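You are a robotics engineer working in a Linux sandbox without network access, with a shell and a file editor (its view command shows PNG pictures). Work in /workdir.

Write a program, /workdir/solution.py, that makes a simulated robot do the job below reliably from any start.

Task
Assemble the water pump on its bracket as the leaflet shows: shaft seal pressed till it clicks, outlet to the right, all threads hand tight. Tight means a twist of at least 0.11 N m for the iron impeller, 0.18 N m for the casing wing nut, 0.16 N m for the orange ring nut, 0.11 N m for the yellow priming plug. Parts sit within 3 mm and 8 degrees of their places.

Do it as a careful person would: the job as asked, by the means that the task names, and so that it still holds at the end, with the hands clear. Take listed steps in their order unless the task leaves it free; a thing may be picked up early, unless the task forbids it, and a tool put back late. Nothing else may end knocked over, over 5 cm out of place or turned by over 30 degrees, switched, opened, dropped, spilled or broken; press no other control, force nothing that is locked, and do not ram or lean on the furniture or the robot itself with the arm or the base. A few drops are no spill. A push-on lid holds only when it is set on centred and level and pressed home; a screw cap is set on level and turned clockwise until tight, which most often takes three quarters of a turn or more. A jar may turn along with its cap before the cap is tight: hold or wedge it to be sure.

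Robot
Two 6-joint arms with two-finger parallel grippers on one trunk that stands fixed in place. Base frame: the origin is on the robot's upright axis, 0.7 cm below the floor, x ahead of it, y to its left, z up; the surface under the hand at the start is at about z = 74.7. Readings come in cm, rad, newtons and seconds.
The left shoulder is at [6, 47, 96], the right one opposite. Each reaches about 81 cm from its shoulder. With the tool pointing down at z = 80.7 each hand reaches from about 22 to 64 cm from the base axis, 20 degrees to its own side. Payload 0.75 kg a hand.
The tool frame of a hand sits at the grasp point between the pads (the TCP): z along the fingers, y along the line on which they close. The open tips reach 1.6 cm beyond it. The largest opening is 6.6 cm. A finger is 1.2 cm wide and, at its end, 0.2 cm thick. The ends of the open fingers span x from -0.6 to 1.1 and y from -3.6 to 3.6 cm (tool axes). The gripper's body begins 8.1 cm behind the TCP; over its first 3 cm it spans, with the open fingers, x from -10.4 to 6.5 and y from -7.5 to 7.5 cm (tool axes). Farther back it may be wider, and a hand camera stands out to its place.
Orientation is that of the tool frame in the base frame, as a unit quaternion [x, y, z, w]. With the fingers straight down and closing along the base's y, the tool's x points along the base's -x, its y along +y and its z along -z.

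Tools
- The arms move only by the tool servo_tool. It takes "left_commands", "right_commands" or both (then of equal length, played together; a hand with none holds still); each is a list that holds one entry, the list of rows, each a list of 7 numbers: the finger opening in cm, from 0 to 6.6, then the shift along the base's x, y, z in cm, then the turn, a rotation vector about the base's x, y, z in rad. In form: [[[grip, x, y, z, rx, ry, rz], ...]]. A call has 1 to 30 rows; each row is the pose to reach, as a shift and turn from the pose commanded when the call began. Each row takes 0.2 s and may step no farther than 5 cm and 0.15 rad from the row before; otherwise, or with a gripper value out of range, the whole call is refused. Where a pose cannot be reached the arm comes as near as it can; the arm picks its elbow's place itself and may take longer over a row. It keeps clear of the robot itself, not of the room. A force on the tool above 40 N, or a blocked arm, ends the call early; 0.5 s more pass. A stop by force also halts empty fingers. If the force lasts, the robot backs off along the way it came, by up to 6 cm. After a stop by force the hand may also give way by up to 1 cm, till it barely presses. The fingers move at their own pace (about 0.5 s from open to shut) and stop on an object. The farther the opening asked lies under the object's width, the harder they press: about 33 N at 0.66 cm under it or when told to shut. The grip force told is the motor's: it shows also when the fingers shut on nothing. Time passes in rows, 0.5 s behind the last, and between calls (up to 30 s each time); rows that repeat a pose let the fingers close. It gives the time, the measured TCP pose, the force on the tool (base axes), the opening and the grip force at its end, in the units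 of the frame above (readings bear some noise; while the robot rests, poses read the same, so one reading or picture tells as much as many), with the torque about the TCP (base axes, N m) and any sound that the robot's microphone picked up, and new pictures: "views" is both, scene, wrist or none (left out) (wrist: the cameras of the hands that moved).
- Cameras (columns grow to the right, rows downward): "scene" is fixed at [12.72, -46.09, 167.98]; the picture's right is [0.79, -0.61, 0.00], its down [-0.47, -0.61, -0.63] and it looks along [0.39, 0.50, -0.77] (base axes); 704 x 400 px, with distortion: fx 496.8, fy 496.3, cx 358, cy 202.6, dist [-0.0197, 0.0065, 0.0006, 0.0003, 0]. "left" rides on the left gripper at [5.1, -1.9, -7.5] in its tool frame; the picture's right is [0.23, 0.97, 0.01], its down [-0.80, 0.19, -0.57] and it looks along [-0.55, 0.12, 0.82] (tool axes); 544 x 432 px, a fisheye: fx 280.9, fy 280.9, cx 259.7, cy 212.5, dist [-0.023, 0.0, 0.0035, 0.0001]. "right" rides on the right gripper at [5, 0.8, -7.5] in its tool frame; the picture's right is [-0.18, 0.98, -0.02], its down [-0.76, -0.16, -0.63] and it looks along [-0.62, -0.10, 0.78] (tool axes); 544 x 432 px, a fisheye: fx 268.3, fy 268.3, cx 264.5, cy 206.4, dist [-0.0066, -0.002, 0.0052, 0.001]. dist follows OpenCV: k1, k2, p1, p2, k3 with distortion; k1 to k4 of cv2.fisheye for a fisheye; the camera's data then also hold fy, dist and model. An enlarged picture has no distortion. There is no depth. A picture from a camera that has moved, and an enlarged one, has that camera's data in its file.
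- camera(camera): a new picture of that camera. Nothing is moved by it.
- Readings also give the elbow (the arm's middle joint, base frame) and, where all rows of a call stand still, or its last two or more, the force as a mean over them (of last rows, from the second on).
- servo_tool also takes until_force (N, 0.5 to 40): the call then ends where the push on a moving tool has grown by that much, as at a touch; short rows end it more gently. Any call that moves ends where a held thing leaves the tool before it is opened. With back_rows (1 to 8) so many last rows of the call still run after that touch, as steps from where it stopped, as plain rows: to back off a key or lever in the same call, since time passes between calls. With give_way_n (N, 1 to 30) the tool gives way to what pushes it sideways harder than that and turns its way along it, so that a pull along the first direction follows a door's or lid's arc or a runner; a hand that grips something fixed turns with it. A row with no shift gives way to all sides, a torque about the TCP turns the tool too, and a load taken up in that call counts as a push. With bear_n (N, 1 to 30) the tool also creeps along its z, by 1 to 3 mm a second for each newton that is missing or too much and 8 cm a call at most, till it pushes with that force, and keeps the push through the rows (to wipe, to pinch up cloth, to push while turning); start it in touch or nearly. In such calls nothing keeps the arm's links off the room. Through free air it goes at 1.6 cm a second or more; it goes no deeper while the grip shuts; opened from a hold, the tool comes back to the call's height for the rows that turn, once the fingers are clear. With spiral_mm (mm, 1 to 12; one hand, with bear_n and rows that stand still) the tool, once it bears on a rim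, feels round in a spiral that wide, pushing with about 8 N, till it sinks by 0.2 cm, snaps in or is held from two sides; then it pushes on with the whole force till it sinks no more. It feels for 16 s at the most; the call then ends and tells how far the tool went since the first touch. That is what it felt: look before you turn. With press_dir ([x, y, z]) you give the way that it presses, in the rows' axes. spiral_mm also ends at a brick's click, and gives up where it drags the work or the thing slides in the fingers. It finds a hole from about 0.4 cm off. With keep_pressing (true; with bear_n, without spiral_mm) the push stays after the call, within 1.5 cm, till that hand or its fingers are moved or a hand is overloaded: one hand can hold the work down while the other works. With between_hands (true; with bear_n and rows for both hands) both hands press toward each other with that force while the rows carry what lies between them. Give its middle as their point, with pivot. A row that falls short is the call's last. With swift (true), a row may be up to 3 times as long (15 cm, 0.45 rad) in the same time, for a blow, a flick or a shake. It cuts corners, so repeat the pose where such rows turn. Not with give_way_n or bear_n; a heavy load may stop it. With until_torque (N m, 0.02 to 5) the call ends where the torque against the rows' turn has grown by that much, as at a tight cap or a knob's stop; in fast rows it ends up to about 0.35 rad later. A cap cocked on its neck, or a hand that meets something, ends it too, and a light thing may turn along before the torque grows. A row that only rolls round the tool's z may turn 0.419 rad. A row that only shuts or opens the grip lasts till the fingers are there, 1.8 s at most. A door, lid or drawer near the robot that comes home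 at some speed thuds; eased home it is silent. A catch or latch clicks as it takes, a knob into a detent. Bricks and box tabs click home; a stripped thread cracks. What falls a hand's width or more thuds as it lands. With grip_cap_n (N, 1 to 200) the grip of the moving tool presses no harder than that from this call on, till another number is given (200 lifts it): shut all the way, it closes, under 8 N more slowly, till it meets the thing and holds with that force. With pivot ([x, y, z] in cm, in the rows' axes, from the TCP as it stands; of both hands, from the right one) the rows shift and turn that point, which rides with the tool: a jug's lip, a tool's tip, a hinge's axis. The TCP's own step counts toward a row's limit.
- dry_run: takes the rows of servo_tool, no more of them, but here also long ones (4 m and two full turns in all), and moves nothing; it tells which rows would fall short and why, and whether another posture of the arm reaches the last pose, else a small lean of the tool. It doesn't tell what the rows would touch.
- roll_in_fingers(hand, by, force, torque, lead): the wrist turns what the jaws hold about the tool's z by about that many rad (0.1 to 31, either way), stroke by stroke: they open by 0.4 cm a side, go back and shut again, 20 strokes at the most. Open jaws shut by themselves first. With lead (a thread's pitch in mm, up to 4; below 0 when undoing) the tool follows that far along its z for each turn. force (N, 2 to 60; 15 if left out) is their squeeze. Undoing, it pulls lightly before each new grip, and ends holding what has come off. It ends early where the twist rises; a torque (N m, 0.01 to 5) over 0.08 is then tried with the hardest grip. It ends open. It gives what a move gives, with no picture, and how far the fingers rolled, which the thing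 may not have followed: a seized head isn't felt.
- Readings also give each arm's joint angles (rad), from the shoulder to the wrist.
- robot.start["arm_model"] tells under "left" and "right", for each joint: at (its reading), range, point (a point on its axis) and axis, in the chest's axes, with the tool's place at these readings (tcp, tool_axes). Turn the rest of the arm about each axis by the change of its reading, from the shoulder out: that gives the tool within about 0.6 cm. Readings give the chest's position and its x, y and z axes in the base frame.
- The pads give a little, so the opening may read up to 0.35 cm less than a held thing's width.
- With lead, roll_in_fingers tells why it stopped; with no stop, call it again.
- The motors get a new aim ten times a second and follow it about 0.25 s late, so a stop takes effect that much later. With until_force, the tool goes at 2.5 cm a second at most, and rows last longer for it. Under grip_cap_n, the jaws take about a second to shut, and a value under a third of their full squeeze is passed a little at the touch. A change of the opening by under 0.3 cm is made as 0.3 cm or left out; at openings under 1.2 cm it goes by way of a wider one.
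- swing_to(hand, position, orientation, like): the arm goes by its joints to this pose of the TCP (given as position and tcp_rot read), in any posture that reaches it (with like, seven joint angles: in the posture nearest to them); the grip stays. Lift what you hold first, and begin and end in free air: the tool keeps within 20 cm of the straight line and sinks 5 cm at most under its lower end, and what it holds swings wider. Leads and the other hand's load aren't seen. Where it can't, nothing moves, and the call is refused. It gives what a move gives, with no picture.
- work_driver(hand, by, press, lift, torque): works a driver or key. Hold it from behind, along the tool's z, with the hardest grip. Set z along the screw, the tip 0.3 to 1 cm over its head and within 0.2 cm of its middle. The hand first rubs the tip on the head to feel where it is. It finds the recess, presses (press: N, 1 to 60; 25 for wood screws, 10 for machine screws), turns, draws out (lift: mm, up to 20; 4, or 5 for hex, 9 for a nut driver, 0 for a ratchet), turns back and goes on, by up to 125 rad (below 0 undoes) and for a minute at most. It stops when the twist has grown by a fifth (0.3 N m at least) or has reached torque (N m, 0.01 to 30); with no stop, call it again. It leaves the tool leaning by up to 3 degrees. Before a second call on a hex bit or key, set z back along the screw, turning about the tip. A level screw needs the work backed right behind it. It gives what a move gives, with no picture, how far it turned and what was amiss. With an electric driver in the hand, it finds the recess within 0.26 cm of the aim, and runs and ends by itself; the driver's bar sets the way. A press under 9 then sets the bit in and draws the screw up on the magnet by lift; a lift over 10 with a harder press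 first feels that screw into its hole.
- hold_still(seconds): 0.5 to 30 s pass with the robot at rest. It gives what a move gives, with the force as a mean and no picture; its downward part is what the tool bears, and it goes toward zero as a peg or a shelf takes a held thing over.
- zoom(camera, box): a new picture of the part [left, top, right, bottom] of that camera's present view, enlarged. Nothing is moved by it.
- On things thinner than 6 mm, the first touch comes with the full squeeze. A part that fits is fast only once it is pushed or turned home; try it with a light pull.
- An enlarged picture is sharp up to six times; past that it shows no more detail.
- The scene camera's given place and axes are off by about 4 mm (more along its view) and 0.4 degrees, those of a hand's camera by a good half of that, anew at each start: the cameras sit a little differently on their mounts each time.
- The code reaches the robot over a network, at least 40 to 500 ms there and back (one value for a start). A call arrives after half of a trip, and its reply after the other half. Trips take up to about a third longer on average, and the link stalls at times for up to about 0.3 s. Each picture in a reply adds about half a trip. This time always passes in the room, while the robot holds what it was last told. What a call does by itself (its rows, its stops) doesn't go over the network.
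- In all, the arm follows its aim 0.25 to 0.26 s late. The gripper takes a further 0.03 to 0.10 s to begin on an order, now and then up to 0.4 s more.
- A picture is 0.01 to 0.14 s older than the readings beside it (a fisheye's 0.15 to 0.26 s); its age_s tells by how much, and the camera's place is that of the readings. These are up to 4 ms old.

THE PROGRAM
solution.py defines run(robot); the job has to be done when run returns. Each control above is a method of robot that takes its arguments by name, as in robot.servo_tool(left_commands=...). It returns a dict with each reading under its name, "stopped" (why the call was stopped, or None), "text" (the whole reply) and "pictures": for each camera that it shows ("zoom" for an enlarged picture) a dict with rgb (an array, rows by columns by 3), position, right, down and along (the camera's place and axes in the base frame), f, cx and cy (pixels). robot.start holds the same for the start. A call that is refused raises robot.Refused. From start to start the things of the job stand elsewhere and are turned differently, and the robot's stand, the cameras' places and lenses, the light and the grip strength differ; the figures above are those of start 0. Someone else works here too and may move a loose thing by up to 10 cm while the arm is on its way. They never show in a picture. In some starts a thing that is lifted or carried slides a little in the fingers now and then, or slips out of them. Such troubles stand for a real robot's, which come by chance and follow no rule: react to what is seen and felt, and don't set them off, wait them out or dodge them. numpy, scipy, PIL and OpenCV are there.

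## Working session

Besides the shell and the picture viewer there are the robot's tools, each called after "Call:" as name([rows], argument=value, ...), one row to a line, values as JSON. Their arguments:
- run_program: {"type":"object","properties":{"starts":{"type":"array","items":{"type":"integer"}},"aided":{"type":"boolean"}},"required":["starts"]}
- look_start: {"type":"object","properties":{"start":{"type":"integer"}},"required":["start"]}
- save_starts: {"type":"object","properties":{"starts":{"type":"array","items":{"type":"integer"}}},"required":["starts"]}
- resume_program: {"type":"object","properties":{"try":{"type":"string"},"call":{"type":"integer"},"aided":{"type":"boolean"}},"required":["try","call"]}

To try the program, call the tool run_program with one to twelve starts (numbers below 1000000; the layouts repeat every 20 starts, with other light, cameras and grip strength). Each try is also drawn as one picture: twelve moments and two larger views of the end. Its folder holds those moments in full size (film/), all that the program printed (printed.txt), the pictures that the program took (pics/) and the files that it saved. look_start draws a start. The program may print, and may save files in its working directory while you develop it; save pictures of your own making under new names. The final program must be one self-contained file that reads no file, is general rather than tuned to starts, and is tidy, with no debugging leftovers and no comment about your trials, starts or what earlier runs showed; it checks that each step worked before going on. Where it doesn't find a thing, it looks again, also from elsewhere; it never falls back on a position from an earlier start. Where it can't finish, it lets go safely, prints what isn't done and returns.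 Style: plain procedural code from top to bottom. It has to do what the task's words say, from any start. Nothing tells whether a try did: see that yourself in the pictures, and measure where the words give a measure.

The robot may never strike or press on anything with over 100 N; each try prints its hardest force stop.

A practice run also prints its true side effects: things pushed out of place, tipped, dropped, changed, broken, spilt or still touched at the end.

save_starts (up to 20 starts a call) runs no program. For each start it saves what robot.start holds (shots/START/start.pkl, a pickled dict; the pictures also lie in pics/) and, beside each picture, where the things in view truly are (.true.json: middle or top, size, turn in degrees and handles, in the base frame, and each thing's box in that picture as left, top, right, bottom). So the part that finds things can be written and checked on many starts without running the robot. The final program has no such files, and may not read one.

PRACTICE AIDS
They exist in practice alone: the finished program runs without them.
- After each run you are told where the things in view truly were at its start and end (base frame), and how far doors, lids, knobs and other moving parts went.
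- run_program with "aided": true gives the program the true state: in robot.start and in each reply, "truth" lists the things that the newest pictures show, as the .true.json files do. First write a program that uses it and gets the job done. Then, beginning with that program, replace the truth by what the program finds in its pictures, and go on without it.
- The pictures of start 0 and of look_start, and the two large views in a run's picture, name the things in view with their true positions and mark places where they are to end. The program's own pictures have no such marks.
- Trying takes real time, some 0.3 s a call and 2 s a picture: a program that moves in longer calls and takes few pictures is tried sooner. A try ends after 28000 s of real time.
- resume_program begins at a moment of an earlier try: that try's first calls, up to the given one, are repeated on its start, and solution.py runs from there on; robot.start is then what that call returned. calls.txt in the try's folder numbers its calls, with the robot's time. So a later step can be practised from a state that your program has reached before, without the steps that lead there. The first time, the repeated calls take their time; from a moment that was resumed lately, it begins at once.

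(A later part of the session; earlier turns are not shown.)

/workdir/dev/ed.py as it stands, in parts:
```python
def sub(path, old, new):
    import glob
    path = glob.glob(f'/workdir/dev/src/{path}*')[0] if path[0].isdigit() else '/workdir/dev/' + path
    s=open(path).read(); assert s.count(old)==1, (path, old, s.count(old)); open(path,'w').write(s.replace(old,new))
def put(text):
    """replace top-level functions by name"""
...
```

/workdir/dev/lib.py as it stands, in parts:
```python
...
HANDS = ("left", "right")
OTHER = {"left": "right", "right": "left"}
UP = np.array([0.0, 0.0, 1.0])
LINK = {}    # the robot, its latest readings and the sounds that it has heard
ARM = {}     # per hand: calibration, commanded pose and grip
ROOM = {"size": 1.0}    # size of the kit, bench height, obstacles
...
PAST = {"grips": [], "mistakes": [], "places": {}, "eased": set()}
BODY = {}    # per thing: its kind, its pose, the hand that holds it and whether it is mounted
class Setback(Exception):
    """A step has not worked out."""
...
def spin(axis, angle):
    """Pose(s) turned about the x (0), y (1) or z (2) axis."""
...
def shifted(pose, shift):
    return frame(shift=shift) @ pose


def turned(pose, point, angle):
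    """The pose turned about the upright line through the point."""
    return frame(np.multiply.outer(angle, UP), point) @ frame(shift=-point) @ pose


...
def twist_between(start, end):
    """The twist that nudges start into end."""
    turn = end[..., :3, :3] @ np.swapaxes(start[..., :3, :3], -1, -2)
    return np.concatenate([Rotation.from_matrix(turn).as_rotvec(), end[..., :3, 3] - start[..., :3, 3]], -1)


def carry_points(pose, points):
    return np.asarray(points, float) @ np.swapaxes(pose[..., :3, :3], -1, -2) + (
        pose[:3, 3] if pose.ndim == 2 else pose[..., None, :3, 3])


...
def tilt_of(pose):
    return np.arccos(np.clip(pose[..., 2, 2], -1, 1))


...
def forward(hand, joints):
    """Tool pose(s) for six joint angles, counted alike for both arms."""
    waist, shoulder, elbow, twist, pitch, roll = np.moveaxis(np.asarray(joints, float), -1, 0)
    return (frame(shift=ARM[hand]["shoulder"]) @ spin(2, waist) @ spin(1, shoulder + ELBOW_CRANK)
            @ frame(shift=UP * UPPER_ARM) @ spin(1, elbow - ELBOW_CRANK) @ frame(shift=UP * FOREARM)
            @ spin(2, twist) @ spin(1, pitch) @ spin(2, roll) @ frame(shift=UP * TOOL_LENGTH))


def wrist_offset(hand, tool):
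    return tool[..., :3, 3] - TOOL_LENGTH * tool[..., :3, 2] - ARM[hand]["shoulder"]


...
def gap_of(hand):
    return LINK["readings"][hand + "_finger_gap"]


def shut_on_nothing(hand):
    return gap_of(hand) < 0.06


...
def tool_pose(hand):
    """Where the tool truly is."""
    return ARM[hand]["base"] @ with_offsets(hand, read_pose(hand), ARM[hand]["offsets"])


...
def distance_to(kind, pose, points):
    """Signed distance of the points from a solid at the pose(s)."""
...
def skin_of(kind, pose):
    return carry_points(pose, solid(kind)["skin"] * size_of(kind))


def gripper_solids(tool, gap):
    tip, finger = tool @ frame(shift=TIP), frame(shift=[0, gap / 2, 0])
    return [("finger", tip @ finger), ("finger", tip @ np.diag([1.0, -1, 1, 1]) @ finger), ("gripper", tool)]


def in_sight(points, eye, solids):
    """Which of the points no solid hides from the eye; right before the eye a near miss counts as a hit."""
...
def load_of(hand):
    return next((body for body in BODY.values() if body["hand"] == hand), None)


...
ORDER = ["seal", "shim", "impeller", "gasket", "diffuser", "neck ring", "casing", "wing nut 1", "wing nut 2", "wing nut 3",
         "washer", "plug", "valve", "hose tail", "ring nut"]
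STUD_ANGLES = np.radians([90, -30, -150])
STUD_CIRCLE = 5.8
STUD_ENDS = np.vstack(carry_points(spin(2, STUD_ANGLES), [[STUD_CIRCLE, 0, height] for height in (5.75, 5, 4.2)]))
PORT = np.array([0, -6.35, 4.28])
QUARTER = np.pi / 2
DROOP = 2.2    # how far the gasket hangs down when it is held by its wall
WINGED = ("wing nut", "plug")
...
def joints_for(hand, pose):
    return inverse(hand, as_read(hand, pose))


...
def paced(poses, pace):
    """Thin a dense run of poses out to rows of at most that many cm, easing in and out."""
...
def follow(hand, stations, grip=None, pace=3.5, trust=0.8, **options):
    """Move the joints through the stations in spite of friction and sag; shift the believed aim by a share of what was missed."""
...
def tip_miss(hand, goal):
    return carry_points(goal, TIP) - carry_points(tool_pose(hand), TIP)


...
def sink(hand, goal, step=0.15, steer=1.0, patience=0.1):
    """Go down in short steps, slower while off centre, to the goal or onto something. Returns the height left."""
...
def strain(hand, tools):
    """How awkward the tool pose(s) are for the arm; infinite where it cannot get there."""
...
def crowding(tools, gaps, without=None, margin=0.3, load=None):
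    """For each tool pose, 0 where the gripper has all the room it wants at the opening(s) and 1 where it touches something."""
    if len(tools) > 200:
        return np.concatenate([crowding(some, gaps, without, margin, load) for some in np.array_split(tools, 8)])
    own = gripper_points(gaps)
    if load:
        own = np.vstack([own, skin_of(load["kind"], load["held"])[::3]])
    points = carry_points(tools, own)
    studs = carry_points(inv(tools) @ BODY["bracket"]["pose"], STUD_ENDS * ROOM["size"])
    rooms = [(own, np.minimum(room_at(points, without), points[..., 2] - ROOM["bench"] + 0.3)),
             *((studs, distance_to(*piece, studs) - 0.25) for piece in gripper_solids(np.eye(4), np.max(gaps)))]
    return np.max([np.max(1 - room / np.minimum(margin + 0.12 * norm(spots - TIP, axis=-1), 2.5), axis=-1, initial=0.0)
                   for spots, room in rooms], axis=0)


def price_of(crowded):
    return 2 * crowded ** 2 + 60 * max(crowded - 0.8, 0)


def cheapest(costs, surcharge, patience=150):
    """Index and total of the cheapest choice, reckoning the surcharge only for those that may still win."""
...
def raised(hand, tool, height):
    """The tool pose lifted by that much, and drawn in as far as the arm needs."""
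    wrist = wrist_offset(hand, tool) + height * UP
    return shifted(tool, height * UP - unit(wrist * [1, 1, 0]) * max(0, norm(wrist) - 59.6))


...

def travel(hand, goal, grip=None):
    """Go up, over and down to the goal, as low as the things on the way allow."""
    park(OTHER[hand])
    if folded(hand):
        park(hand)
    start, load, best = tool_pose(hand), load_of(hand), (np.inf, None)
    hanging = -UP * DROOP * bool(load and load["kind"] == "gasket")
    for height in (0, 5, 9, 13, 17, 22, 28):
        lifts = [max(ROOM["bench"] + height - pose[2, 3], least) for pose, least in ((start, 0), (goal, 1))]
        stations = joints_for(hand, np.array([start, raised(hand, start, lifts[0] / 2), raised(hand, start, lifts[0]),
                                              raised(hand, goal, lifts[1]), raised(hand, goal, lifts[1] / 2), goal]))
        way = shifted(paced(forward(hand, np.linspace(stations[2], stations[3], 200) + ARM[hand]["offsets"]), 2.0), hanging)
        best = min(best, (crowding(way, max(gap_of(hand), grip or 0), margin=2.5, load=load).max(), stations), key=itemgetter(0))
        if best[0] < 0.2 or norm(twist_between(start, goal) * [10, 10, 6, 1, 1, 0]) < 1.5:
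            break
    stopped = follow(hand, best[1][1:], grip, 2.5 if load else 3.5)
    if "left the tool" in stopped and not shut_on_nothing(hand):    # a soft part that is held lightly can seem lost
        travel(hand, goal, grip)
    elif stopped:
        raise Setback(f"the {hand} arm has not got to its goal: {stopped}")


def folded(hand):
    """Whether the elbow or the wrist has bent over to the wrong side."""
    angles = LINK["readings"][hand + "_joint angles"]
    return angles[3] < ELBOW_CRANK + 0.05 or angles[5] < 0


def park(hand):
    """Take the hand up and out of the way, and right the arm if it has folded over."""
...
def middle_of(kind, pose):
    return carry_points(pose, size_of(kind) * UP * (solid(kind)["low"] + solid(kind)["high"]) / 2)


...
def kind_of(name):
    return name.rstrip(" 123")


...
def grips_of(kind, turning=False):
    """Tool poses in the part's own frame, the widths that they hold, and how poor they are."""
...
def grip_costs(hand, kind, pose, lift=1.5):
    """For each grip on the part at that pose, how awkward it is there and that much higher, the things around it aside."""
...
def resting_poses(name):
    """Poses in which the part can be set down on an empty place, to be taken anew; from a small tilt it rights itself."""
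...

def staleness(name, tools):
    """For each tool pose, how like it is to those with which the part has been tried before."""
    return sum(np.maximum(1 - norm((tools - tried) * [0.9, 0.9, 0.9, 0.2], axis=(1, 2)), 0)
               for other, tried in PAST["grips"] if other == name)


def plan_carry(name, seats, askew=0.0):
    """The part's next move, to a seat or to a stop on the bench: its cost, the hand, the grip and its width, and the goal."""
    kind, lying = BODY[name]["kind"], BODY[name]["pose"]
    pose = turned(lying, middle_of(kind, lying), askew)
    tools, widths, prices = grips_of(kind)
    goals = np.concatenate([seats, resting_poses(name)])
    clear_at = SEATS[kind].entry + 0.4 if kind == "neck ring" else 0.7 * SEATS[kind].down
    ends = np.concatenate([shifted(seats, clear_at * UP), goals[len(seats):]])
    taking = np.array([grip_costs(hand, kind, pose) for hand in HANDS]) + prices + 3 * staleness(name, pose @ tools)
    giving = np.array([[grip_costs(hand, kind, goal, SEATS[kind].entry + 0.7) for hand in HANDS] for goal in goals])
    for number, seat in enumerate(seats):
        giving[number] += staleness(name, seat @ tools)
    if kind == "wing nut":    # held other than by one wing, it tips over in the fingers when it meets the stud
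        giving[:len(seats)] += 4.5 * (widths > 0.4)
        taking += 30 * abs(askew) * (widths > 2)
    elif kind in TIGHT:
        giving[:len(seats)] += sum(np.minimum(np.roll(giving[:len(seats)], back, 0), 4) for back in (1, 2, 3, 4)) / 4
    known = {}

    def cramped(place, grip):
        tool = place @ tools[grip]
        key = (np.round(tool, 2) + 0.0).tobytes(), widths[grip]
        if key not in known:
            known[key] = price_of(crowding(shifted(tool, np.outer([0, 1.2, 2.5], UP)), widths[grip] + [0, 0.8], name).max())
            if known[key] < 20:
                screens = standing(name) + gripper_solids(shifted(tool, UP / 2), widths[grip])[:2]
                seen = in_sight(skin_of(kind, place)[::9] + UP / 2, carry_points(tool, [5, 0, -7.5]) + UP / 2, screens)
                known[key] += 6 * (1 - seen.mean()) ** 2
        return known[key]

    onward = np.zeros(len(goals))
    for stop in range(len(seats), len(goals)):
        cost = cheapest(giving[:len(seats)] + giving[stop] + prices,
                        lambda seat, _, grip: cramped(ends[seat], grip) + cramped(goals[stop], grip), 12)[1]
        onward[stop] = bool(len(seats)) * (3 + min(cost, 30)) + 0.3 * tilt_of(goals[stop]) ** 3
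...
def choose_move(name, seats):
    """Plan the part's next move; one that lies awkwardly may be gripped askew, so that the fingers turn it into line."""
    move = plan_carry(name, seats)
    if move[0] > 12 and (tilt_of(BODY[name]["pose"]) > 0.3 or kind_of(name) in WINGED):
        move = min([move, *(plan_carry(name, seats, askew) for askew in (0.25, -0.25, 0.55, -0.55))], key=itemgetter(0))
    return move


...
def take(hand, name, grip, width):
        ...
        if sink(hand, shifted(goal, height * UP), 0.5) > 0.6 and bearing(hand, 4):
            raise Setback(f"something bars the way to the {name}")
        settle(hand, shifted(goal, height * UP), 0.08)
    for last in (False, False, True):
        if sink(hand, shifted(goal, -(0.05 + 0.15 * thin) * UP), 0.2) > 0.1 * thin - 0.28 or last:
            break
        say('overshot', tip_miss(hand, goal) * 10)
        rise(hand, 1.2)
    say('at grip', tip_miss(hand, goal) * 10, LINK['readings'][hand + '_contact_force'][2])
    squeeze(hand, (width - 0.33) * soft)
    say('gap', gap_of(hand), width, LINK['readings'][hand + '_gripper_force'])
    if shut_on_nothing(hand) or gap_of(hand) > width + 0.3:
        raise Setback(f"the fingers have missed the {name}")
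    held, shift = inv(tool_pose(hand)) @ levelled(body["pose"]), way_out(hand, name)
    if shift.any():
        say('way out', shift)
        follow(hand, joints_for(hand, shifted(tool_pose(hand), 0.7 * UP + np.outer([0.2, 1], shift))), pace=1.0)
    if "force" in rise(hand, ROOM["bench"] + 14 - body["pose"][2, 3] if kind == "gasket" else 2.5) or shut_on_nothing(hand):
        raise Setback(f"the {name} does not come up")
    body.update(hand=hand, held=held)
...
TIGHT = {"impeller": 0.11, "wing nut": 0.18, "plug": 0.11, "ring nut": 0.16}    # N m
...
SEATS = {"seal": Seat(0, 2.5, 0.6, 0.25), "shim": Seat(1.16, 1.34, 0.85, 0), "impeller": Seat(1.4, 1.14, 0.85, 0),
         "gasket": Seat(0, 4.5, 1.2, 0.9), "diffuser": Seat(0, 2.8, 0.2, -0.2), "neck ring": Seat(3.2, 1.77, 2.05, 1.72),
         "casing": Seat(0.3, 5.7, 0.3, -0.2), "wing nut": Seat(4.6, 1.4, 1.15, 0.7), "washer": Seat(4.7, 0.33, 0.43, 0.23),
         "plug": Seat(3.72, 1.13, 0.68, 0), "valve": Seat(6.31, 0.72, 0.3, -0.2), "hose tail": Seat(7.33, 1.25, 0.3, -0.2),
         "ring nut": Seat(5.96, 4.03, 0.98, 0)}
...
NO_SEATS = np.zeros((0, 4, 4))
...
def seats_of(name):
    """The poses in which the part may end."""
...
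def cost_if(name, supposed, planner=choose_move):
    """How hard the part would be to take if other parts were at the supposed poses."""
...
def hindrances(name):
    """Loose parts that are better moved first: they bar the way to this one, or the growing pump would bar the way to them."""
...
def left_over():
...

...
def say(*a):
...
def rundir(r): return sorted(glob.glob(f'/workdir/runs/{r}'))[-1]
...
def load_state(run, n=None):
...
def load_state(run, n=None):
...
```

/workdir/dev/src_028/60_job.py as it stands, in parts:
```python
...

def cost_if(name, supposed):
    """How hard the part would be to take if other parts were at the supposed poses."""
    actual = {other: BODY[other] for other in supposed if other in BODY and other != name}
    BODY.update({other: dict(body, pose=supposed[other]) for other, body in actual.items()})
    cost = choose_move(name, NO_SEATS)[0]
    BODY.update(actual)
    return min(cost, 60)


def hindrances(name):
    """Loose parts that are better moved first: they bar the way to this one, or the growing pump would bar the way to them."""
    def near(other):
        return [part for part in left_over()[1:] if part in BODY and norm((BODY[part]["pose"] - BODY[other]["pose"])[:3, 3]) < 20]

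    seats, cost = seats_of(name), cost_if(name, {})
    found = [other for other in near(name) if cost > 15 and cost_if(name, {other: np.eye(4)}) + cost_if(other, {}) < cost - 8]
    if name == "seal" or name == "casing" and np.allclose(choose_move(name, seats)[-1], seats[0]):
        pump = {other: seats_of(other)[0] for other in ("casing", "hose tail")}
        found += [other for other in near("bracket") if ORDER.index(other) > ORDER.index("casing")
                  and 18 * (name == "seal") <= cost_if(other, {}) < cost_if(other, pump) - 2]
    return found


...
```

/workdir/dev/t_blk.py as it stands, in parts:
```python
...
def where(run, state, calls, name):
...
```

View /workdir/dev/m.png

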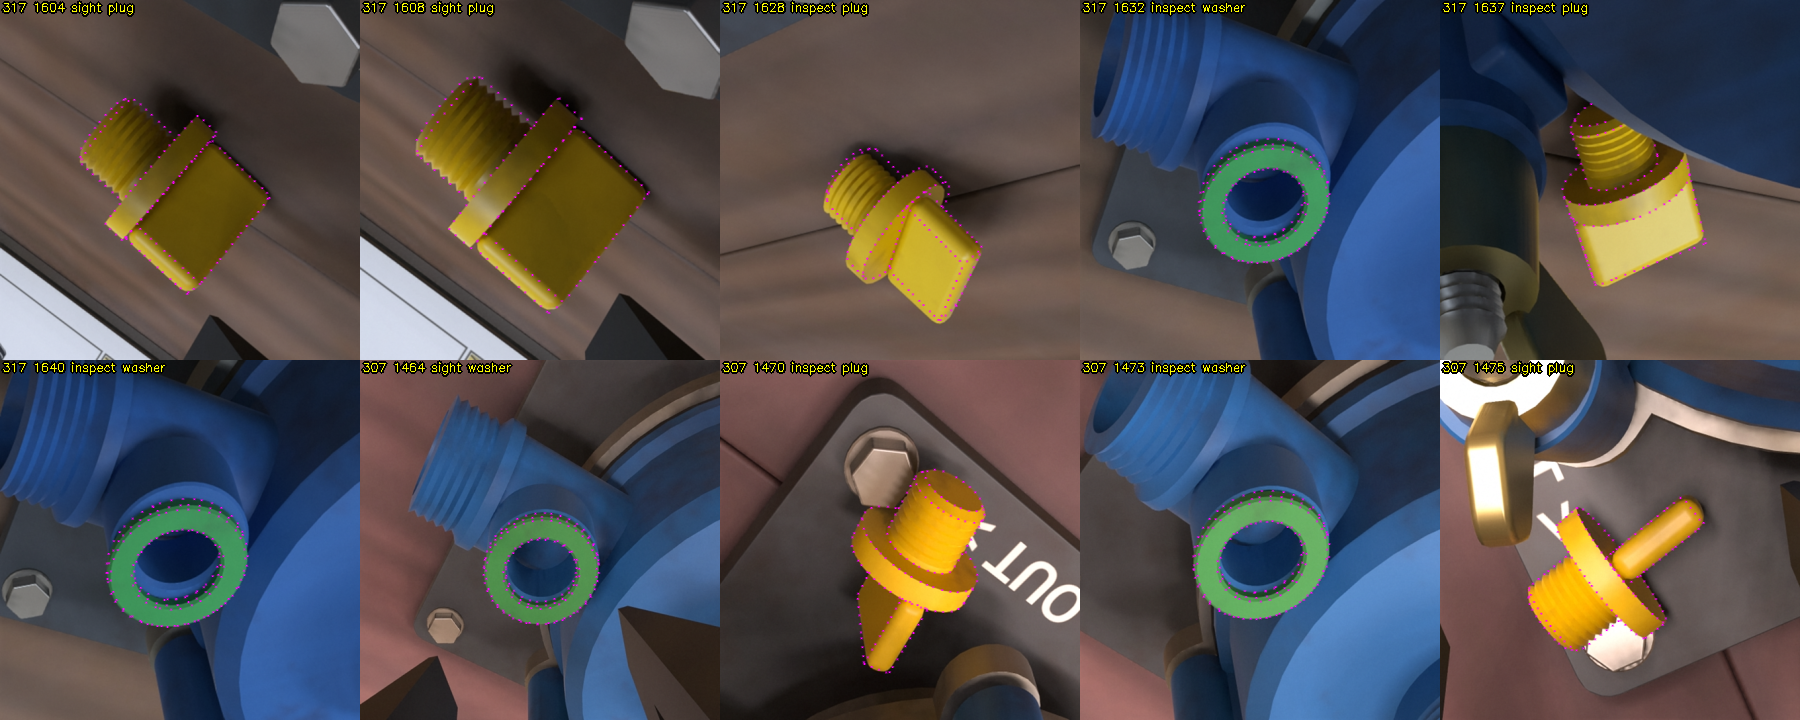

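```bash
cd /workdir/dev; cat > t.py <<'E'
from lib import *
import time
for r,st in (('036_start317',196),('036_start317',647),('036_start317',683),('036_start317',1601),('036_start307',193),('036_start307',623),('036_start307',1464)):
    load_state(rundir(r), st)
    pump = {part: seats_of(part)[0] for part in ORDER[:ORDER.index("washer")] + ["hose tail"]}
    print(r,st, cost_if('plug', {}), cost_if('plug', pump, plan_carry), cost_if('plug', pump), hindrances(left_over()[0]))
    c,h,g,w,goal=choose_move('plug', NO_SEATS); tool=BODY['plug']['pose']@g
    print('    ',round(c,1), h, round(w,2), tool[:3,2], tool[:3,1], strain(h,tool).round(1), norm(wrist_offset(h,tool)), crowding(shifted(tool, np.outer([0,1.2,2.5,4,6],UP)), w+.8, 'plug'), goal[:3,3], crowding((goal@g)[None], w+.8, 'plug'))
E
python3 t.py
```

```text
036_start317 196 28.537074719776935 17.373715262829386 17.373715262829386 []
     28.5 left 3.08 [ 0.55 -0.54 -0.64] [ 0.44  0.84 -0.33] 4.9 57.96059406291854 [0.93 0.75 0.78 0.93 0.73] [27.75 -9.91 75.66] [0.57]
plan casing 0.00 ('left', False, array([17., 17.]), np.float64(3.9)) 4.37 checks 70
036_start317 647 17.369369430526593 17.373715262829386 17.373715262829386 []
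     17.4 left 3.18 [ 0.52 -0.6  -0.61] [ 0.43  0.8  -0.42] 4.4 57.53281616352669 [0.73 0.34 0.54 0.73 0.44] [32.    4.5  75.06] [0.09]
plan casing 0.00 ('right', True, array([29., 29.]), np.float64(3.9)) 0.91 checks 64
036_start317 683 20.282310442670514 17.373715262829386 17.373715262829386 []
     20.3 left 3.18 [ 0.47 -0.6  -0.65] [ 0.43  0.8  -0.42] 4.7 58.275525763838054 [0.45 0.23 0.54 0.65 0.38] [ 27.62 -10.61  75.66] [0.81]
036_start317 1601 17.373715262829386 17.373715262829386 17.373715262829386 []
     17.4 left 3.18 [ 0.52 -0.6  -0.61] [ 0.43  0.8  -0.42] 4.4 57.53281616352669 [0.73 0.63 0.64 0.73 0.44] [33.5   0.   75.06] [0.09]
036_start307 193 6.980313089026295 8.205727134967681 8.205727134967681 []
     7.0 right 3.18 [ 0.12  0.29 -0.95] [-0.94  0.34 -0.02] 0.0 49.51278880484455 [0.42 0.16 0.   0.   0.  ] [33.76  5.08 74.3 ] [0.]
plan casing 0.00 ('left', True, array([29., 29.]), np.float64(3.9)) 1.10 checks 33
036_start307 623 10.315529748769865 8.205727134967681 8.205727134967681 []
     10.3 right 3.08 [ 0.16  0.59 -0.79] [-0.97  0.24 -0.02] 1.1 44.54637154110563 [0.72 0.67 0.68 0.26 0.  ] [35.14 14.88 74.3 ] [0.]
036_start307 1464 8.266613055507221 8.205727134967681 8.205727134967681 []
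     8.3 right 3.08 [ 0.12  0.42 -0.9 ] [ 0.97 -0.24  0.02] 0.4 46.91571486047738 [0.78 0.76 0.64 0.15 0.  ] [30.88 -2.28 74.3 ] [0.24]
```

```bash
cd /workdir/dev; cat > t.py <<'E'
from lib import *
import time,re
load_state(rundir('036_start307'), 1464)
c,h,g,w,goal=choose_move('plug', seats_of('plug')); tool=BODY['plug']['pose']@g
print(tool[:3,3], w, crowding(shifted(tool, np.outer(np.arange(0,9,.6),UP)), w+1, 'plug'))
for run in sorted(glob.glob('/workdir/runs/0[23][5689]_start*')):
    if int(run.split('/')[-1][:3])<28: continue
    lines=open(run+'/out.txt').read().split('\n')
    for i,l in enumerate(lines):
        if 'STATE' in l: st=l
        if 'at grip' in l:
            v=np.array(re.findall(r'-?\d+\.?\d*',l.split('at grip')[1]),float)
            if v[2]<-3 or norm(v[:2])>3.5: print(run[-12:], st.split('STATE')[1], v, lines[i+1].split(']')[1], '|', lines[i+2][10:90])
E
python3 t.py
```

```text
plan plug 0.00 ('right', False, array([20., 20.]), np.float64(3.0)) 18.54 checks 712
plan plug 0.25 ('right', False, array([20., 20.]), np.float64(2.2)) 14.26 checks 377
plan plug -0.25 ('right', False, array([21., 21.]), np.float64(3.1)) 15.96 checks 569
plan plug 0.55 ('right', False, array([20., 20.]), np.float64(2.2)) 12.30 checks 270
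plan plug -0.55 ('right', False, array([20., 20.]), np.float64(2.7)) 14.47 checks 381
[41.24 -4.87 75.58] 2.655959000214996 [0.48 0.59 0.75 0.79 0.59 0.59 0.59 0.59 0.59 0.59 0.59 0.41 0.26 0.   0.  ]
028_start248  wing nut 3 mount [  1.38  -1.01 -18.27  33.  ]  gap 0.00 0.25 25.60 | ] SETBACK the fingers have missed the wing nut 3 
028_start248  wing nut 3 mount [  0.33  -1.05 -18.54  19.  ]  gap 0.00 0.25 25.40 | ] SETBACK the fingers have missed the wing nut 3 
028_start248  wing nut 3 mount [  1.29  -2.25 -18.64  17.5 ]  gap 0.00 0.25 23.40 | ] SETBACK the fingers have missed the wing nut 3 
028_start252  washer mount [ 0.02 -0.26 -4.74  7.7 ]  gap 0.00 2.14 23.90 | ] SETBACK the fingers have missed the washer 
028_start252  washer mount [-1.51  0.16 -6.34 24.4 ]  gap 0.00 2.14 25.60 | ] SETBACK the fingers have missed the washer 
028_start252  washer mount [-0.57 -1.56 -6.64 18.4 ]  gap 0.00 2.14 22.60 | ] SETBACK the fingers have missed the washer 
028_start256  shim mount [-0.16 -2.15 -6.02 12.9 ]  gap 0.00 2.20 21.50 | SETBACK the fingers have missed the shim 
029_start261  washer mount [2.61 3.34 2.93 4.2 ]  gap 1.95 2.19 32.90 | ] watch [-0.2 -2.8  0.1  0.4 -4.9  0.7] 0.06 -0.07
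029_start264  plug mount [-1.09  0.89 -4.15 15.9 ]  gap 0.38 0.77 33.10 | ] way out [-0.87 -0.49 -0.  ]
035_start281  plug mount [ 0.59  0.08 -4.02  9.8 ]  gap 2.11 2.17 29.20 | ] watch [-1.  -0.5 -0.1 -0.2  0.2 -0.2] 0.22 -0.03
035_start290  wing nut 3 carry [-2.36  3.37 -5.55 -1.  ]  gap 2.64 2.70 33.20 | ] watch [ 1.9  0.   1.7  0.3 -3.7 -0.1] 0.21 0.07
035_start297  plug mount [ -3.11  -2.53 -14.27  13.8 ]  gap 0.00 3.08 19.80 | ] SETBACK the fingers have missed the plug 
036_start312  washer mount [-0.71 -0.21 -4.72 10.2 ]  gap 0.00 2.14 25.70 | ] SETBACK the fingers have missed the washer 
036_start312  washer mount [-1.73 -0.16 -6.48 15.  ]  gap 0.00 2.14 25.10 | ] SETBACK the fingers have missed the washer 
036_start314  plug carry [-1.28  0.44 -7.57 20.3 ]  gap 2.84 2.93 33.20 |  way out [-0.36 -0.35 -0.  ]
036_start317  plug mount [ -1.53  -2.26 -11.07   7.7 ]  gap 0.00 3.18 25.40 | ] SETBACK the fingers have missed the plug 
```

```bash
cd /workdir/dev; diff -r src src_035; cat ed.py; cat b build.sh
```

```text
diff -r src/20_motion.py src_035/20_motion.py
85d84
<     step[4] = max(step[4], min(0.05 - joints[4], 0))    # the wrist must not get straight
diff -r src/40_plan.py src_035/40_plan.py
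32,33c32,33
<              *[pinch(1.43, 2.85 + abs(angle), depth, -1, [0, 90], 3.0 + 5 * abs(angle), tipped=side * QUARTER + angle)
<                for side in (1, -1) for angle, depth in ((0, 0.3), (0.33, 0), (-0.33, 0), (0.43, -0.3), (-0.43, -0.3))]],
---
>              *[pinch(1.43, 2.85 + abs(angle), 0.3 - abs(angle), -1, [0, 90], 3.0 + 5 * abs(angle), tipped=side * QUARTER + angle)
>                for side in (1, -1) for angle in (0, 0.33, -0.33)]],
99,105c99,105
<     aslant, upside_down = (1.1, 2.3) if kind == "plug" else (0.55, 1.9)
<     lies = [np.eye(4)]
<     if tilt_of(pose) > 0.8:
<         lies += [frame(shift=-middle_of(kind, pose)) @ pose, spin(0, aslant), spin(0, -aslant)]
<     if tilt_of(pose) > upside_down:
<         lies += [spin(0, 1.7), spin(0, -1.7)]
<     turns = np.concatenate([frame(np.outer(ALL_ROUND[::2], UP), -UP * skin_of(kind, lie)[:, 2].min()) @ lie for lie in lies])
---
>     tilt = tilt_of(pose)
>     tilts = [] if kind == "plug" else [0, 0.55, -0.55] if tilt > 0.8 else [0]
>     if tilt > (2.3 if kind == "plug" else 1.9):
>         tilts += [1.7, -1.7]
>     lies = [frame(shift=-middle_of(kind, pose)) @ pose] * bool(tilt > 0.8) + list(spin(0, tilts))
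>     turns = np.concatenate([frame(np.outer(ALL_ROUND[::2], UP), -UP * skin_of(kind, lie)[:, 2].min()) @ lie
>                             for lie in lies or [np.eye(4)]])
diff -r src/45_handle.py src_035/45_handle.py
129,130c129,130
<     if kind == "plug" and (found - seen)[2, 3] > 1.25 and in_sight(
<             skin_of("washer", BODY["washer"]["pose"]), view["pose"][:3, 3], [(kind, found), *hands_in(view)]).mean() > 0.5:
---
>     if kind == "plug" and in_sight(skin_of("washer", BODY["washer"]["pose"]), view["pose"][:3, 3],
>                                    [(kind, found), *hands_in(view)]).mean() > 0.5:
diff -r src/50_screw.py src_035/50_screw.py
53c53
<     if (0.95 if body["kind"] == "wing nut" else width - 0.5) < gap_of(hand) < width + 0.4:
---
>     if (1.2 if body["kind"] == "wing nut" else width) - 0.5 < gap_of(hand) < width + 0.4:
diff -r src/60_job.py src_035/60_job.py
135c135
<         pump = {part: seats_of(part)[0] for part in ORDER[:ORDER.index("washer")] + ["hose tail"]}
---
>         pump = inner | {part: seats_of(part)[0] for part in ("casing", "hose tail")}
137,138c137,138
<             now, later = cost_if(other, {}), cost_if(other, pump, plan_carry)
<             if 12 < now < later + 1.5 or now < later - 2 and (name == "casing" or now < cost_if(other, inner) - 1.5):
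---
>             now = cost_if(other, {})
>             if now < cost_if(other, pump, plan_carry) - 2 and (name == "casing" or now > 18 or now < cost_if(other, inner) - 1.5):
215c215
<     while (due := left_over()) and tries[due[0]] < 16 and LINK["readings"]["t"] < PATIENCE:
---
>     while (due := left_over()) and tries[due[0]] < 12 and LINK["readings"]["t"] < PATIENCE:
def sub(path, old, new):
    import glob
    path = glob.glob(f'/workdir/dev/src/{path}*')[0] if path[0].isdigit() else '/workdir/dev/' + path
    s=open(path).read(); assert s.count(old)==1, (path, old, s.count(old)); open(path,'w').write(s.replace(old,new))
def put(text):
    """replace top-level functions by name"""
    import glob, re
    for block in re.split(r'\n\n\n(?=def |@)', text.strip()):
        name = re.search(r'def (\w+)', block).group(1)
        for path in sorted(glob.glob('/workdir/dev/src/*.py')):
            s = open(path).read()
            m = re.search(r'^(@cache\n)?def ' + name + r'\(.*?(?=\n\n\n|\n*\Z)', s, re.S | re.M)
            if m: open(path, 'w').write(s[:m.start()] + block + s[m.end():]); last = path, block; break
        else:
            s = open(last[0]).read(); open(last[0], 'w').write(s.replace(last[1], last[1] + '\n\n\n' + block)); last = last[0], block
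def cut(*names):
    import glob, re
    for name in names:
        for path in sorted(glob.glob('/workdir/dev/src/*.py')):
            s = open(path).read(); open(path, 'w').write(re.sub(r'\n\n\n(@cache\n)?def ' + name + r'\(.*?(?=\n\n\n|\n*\Z)', '', s, flags=re.S))
#!/bin/bash
/workdir/dev/build.sh dev/${1:-e1}.py
#!/bin/bash
# usage: build.sh [experiment file]  (no argument: final program)
cd /workdir
if [ -z "$1" ]; then python3 dev/strip.py > solution.py; else (echo 'import os; os.environ["OPENBLAS_NUM_THREADS"]="1"'; cat dev/src/*.py dev/devtail.py "$@") > solution.py; fi
(echo 'import os; os.environ["OPENBLAS_NUM_THREADS"]="1"'; cat dev/src/*.py dev/devtail.py dev/offline.py) > dev/lib.py
python3 -m py_compile solution.py
```

```bash
cd /workdir/dev; cp -r src src_036; cat > t3.py <<'E'
from ed import *
sub('15', '''STUD_ENDS = np.vstack(carry_points(spin(2, STUD_ANGLES), [[STUD_CIRCLE, 0, height] for height in (5.75, 5, 4.2)]))
''', '''PRONGS = {"bracket": np.vstack(carry_points(spin(2, STUD_ANGLES), [[STUD_CIRCLE, 0, height] for height in (5.75, 5, 4.2)])),
          "wing nut": np.array([[1.2, 0, 1.25], [-1.2, 0, 1.25]])}    # thin ends that a hand could catch on
''')
sub('20', '''    studs = carry_points(inv(tools) @ BODY["bracket"]["pose"], STUD_ENDS * ROOM["size"])
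''', '''    prongs = carry_points(inv(tools), np.vstack([carry_points(pose, PRONGS[kind] * ROOM["size"])
                                                 for kind, pose in standing(without) if kind in PRONGS]))
''')
sub('20', '''*((studs, distance_to(*piece, studs) - 0.25)''', '''*((prongs, distance_to(*piece, prongs) - 0.25)''')
put('''
def travel(hand, goal, grip=None):
    """Go up, over and down to the goal, as low as the things on the way allow, and gently where it gets narrow."""
    park(OTHER[hand])
    if folded(hand):
        park(hand)
    start, load, opening, best = tool_pose(hand), load_of(hand), max(gap_of(hand), grip or 0), (np.inf, None)
    shaft = np.array([raised(hand, goal, height) for height in np.arange(0, 7, 0.7)])
    narrow = np.flatnonzero(crowding(shaft[:-1], gap_of(hand) if grip is None else grip, margin=0.9, load=load) > 0.45)
    end = shaft[narrow[-1] + 1] if len(narrow) else goal
    hanging = -UP * DROOP * bool(load and load["kind"] == "gasket")
    for height in (0, 5, 9, 13, 17, 22, 28):
        lifts = [max(ROOM["bench"] + height - pose[2, 3], least) for pose, least in ((start, 0), (end, 1))]
        stations = joints_for(hand, np.array([start, raised(hand, start, lifts[0] / 2), raised(hand, start, lifts[0]),
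                                              raised(hand, end, lifts[1]), raised(hand, end, lifts[1] / 2), end]))
        way = shifted(paced(forward(hand, np.linspace(stations[2], stations[3], 200) + ARM[hand]["offsets"]), 2.0), hanging)
        best = min(best, (crowding(way, opening, margin=2.5, load=load).max(), stations), key=itemgetter(0))
        if best[0] < 0.2 or norm(twist_between(start, end) * [10, 10, 6, 1, 1, 0]) < 1.5:
            break
    stopped = follow(hand, best[1][1:], grip, 2.5 if load else 3.5)
    if "left the tool" in stopped and not shut_on_nothing(hand):    # a soft part that is held lightly can seem lost
        travel(hand, goal, grip)
    elif stopped:
        raise Setback(f"the {hand} arm has not got to its goal: {stopped}")
    elif len(narrow):
        sink(hand, goal, 0.7)
        say('narrow', narrow, tip_miss(hand, goal) * 10)
''')
put('''
def staleness(name, tools):
    """For each tool pose, how like it is to those with which the part has been tried before."""
    return sum(np.maximum(1 - norm((tools - tried) * [0.9, 0.9, 0.9, 0.2], axis=(1, 2)), 0)
               for other, tried in PAST["grips"] if other == name)


def slants_of(name):
    """A part that lies awkwardly may be gripped askew by these angles, so that the fingers turn it into line."""
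    return (0.25, -0.25, 0.55, -0.55) if tilt_of(BODY[name]["pose"]) > 0.3 or kind_of(name) in WINGED else ()


def taking_costs(name, askew):
    """The pose into which the fingers would turn the part, and the cost of each grip on it for each hand."""
    kind, lying = BODY[name]["kind"], BODY[name]["pose"]
    pose = turned(lying, middle_of(kind, lying), askew)
    tools, widths, prices = grips_of(kind)
    prices = prices + 3 * staleness(name, pose @ tools) + abs(askew) * (15 + 30 * (widths > 2) * (kind == "wing nut"))
    return pose, np.array([grip_costs(hand, kind, pose) for hand in HANDS]) + prices


def cramping(name):
    """A function that tells what it costs if the hand lacks room, or its camera sight, with the part at a pose in a grip."""
    tools, widths, _ = grips_of(kind_of(name))
    known = {}

    def cramped(pose, grip):
        tool = pose @ tools[grip]
        key = (np.round(tool, 2) + 0.0).tobytes(), widths[grip]
        if key not in known:
            known[key] = price_of(crowding(shifted(tool, np.outer([0, 1.2, 2.5], UP)), widths[grip] + [0, 0.8], name).max())
            if known[key] < 20:
                screens = standing(name) + gripper_solids(shifted(tool, UP / 2), widths[grip])[:2]
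                seen = in_sight(skin_of(kind_of(name), pose)[::9] + UP / 2, carry_points(tool, [5, 0, -7.5]) + UP / 2, screens)
                known[key] += 6 * (1 - seen.mean()) ** 2
        return known[key]

    return cramped


def cost_to_take(name):
    cramped, least = cramping(name), 60.0
    for askew in (0, *slants_of(name)):
        pose, costs = taking_costs(name, askew)
        least = min(least, cheapest(np.where(costs < least, costs, np.inf), lambda _, grip: cramped(pose, grip), 1000)[1])
    return least


def plan_carry(name, seats, askew=0.0):
    """The part's next move, to a seat or to a stop on the bench: its cost, the hand, the grip and its width, and the goal."""
    kind, cramped = BODY[name]["kind"], cramping(name)
    tools, widths, prices = grips_of(kind)
    goals = np.concatenate([seats, resting_poses(name)])
    clear_at = SEATS[kind].entry + 0.4 if kind == "neck ring" else 0.7 * SEATS[kind].down
    ends = np.concatenate([shifted(seats, clear_at * UP), goals[len(seats):]])
    pose, taking = taking_costs(name, askew)
    giving = np.array([[grip_costs(hand, kind, goal, SEATS[kind].entry + 0.7) for hand in HANDS] for goal in goals])
    for number, seat in enumerate(seats):
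        giving[number] += staleness(name, seat @ tools)
    if kind == "wing nut":    # held other than by one wing, it tips over in the fingers when it meets the stud
        giving[:len(seats)] += 4.5 * (widths > 0.4)
    elif kind in TIGHT:
        giving[:len(seats)] += sum(np.minimum(np.roll(giving[:len(seats)], back, 0), 4) for back in (1, 2, 3, 4)) / 4
    onward = np.zeros(len(goals))
    for stop in range(len(seats), len(goals)):
        cost = cheapest(giving[:len(seats)] + giving[stop] + prices,
                        lambda seat, _, grip: cramped(ends[seat], grip) + cramped(goals[stop], grip), 12)[1]
        onward[stop] = bool(len(seats)) * (3 + min(cost, 30)) + 0.3 * tilt_of(goals[stop]) ** 3
    index, cost = cheapest(giving + taking + onward[:, None, None], lambda goal, _, grip: (
        cramped(pose, grip) + (cramped(ends[goal], grip) if cramped(pose, grip) < 20 else 0)), 3000)
    if len(seats): say('plan', name, askew, index and (HANDS[index[1]], bool(index[0] < len(seats)), np.degrees(np.pi - tilt_of(np.array([pose, goals[index[0]]]) @ tools[index[2]])).round(), widths[index[2]].round(1)), cost)
    goal, side, grip = index or (0, 0, 0)
    return cost, HANDS[side], inv(BODY[name]["pose"]) @ pose @ tools[grip], widths[grip] + 2 * abs(askew), goals[goal]


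def choose_move(name, seats):
    """The cheapest next move of the part; grips askew are weighed only if the square ones are poor."""
    move = plan_carry(name, seats)
    return min([move, *(plan_carry(name, seats, askew) for askew in slants_of(name) if move[0] > 12)], key=itemgetter(0))
''')
put('''
def cost_if(name, supposed):
    """How hard the part would be to take if other parts were at the supposed poses."""
    actual = {other: BODY[other] for other in supposed if other in BODY and other != name}
    BODY.update({other: dict(body, pose=supposed[other]) for other, body in actual.items()})
    cost = cost_to_take(name)
    BODY.update(actual)
    return cost
''')
sub('60', 'cost_if(other, pump, plan_carry)', 'cost_if(other, pump)')
sub('45', '''    say('at grip', tip_miss(hand, goal) * 10, LINK['readings'][hand + '_contact_force'][2])
''', '''    say('at grip', tip_miss(hand, goal) * 10, LINK['readings'][hand + '_contact_force'][2])
    if tip_miss(hand, goal)[2] < -0.9:
        raise Setback(f"the fingers do not get down to the {name}")
''')
E
python3 t3.py; ./b e14; grep -n STUD_ENDS lib.py; cat > t.py <<'E'
from lib import *
import time,re
runs=sorted(glob.glob('/workdir/runs/03[56]_start*'))[int(sys.argv[1])::2]
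for run in runs:
    S=[(int(l[1:].split()[0]),l.split('STATE ')[1].strip()) for l in open(run+'/out.txt') if 'STATE' in l]
    print(run[-12:], 'moved', [s for n,s in S if 'carry' in s])
    for name,st in (('seal',S[0][0]),('casing',[n for n,s in S if s=='casing mount'][-1])):
        load_state(run, st); t=time.time()
        inner = {part: seats_of(part)[0] for part in ORDER[:ORDER.index("casing")]}
        pump = {part: seats_of(part)[0] for part in ORDER[:ORDER.index("washer")] + ["hose tail"]}
        out=[]
        for o in left_over():
            if o in BODY:
                now=cost_if(o,{}); late=ORDER.index(o)>6
                later=cost_if(o,pump) if late else now
                if later>now+.5 or now>4.5: out.append(f'{o} {now:.1f}'+(f'/{cost_if(o,inner):.1f}/{later:.1f}' if late else '')+f' d{norm((BODY[o]["pose"]-BODY["bracket"]["pose"])[:2,3]):.0f} x{sum(s==o+" mount" for n,s in S)}')
        print('    ',name,round(time.time()-t),' | '.join(out))
E
(python3 t.py 0 > o0 & python3 t.py 1 > o1; wait); cat o0 o1
```

```text
035_start281 moved ['wing nut 2 carry']
     seal 7 wing nut 2 2.9/2.9/20.1 d8 x1
     casing 0 
035_start286 moved ['wing nut 3 carry']
     seal 12 wing nut 3 0.8/0.8/14.4 d7 x2
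     casing 1 
035_start290 moved ['plug carry', 'wing nut 3 carry']
     seal 3 plug 0.9/1.1/3.8 d10 x1
     casing 2 
035_start293 moved []
     seal 2 casing 13.1 d18 x2
     casing 1 
035_start297 moved []
     seal 2 wing nut 1 5.5/4.8/4.8 d14 x1 | plug 13.4/13.4/23.5 d10 x6
     casing 1 wing nut 1 4.8/4.8/4.8 d14 x1 | plug 13.4/13.4/23.5 d10 x6
036_start300 moved []
     seal 1 plug 18.6/11.7/11.7 d35 x2
     casing 1 plug 11.7/11.7/11.7 d35 x2
036_start304 moved []
     seal 3 plug 3.1/3.1/3.8 d8 x1
     casing 2 plug 3.1/3.1/3.8 d8 x1
036_start307 moved []
     seal 8 plug 5.8/5.8/7.1 d8 x3
     casing 7 plug 5.8/5.8/7.1 d8 x3
036_start312 moved []
     seal 2 seal 5.0 d36 x1 | plug 1.2/1.2/2.2 d7 x1
     casing 1 plug 1.2/1.2/2.2 d7 x1
036_start316 moved ['valve carry']
     seal 5 wing nut 3 6.8/6.5/6.5 d32 x2 | valve 0.5/0.5/3.4 d8 x1
     casing 2 wing nut 3 6.5/6.5/6.5 d32 x2
035_start283 moved []
     seal 3 
     casing 0 
035_start288 moved ['wing nut 3 carry']
     seal 3 wing nut 3 6.7/9.1/14.8 d11 x1
     casing 1 
035_start291 moved ['plug carry']
     seal 5 plug 5.4/5.4/10.4 d6 x1
     casing 0 
035_start295 moved []
     seal 1 
     casing 0 
035_start298 moved []
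     seal 2 
     casing 1 
036_start302 moved []
     seal 3 
     casing 1 
036_start305 moved []
     seal 2 
     casing 1 
036_start309 moved []
     seal 3 
     casing 2 
036_start314 moved ['plug carry']
     seal 6 wing nut 1 3.9/3.9/4.5 d16 x1 | plug 4.6/4.6/7.6 d8 x2
     casing 1 wing nut 1 3.9/3.9/4.5 d16 x1
036_start317 moved []
     seal 3 wing nut 3 5.5/4.9/4.9 d14 x2 | plug 13.7/13.7/20.7 d10 x16
     casing 1 wing nut 3 4.9/4.9/4.9 d14 x2 | plug 13.7/13.7/20.7 d10 x16
```

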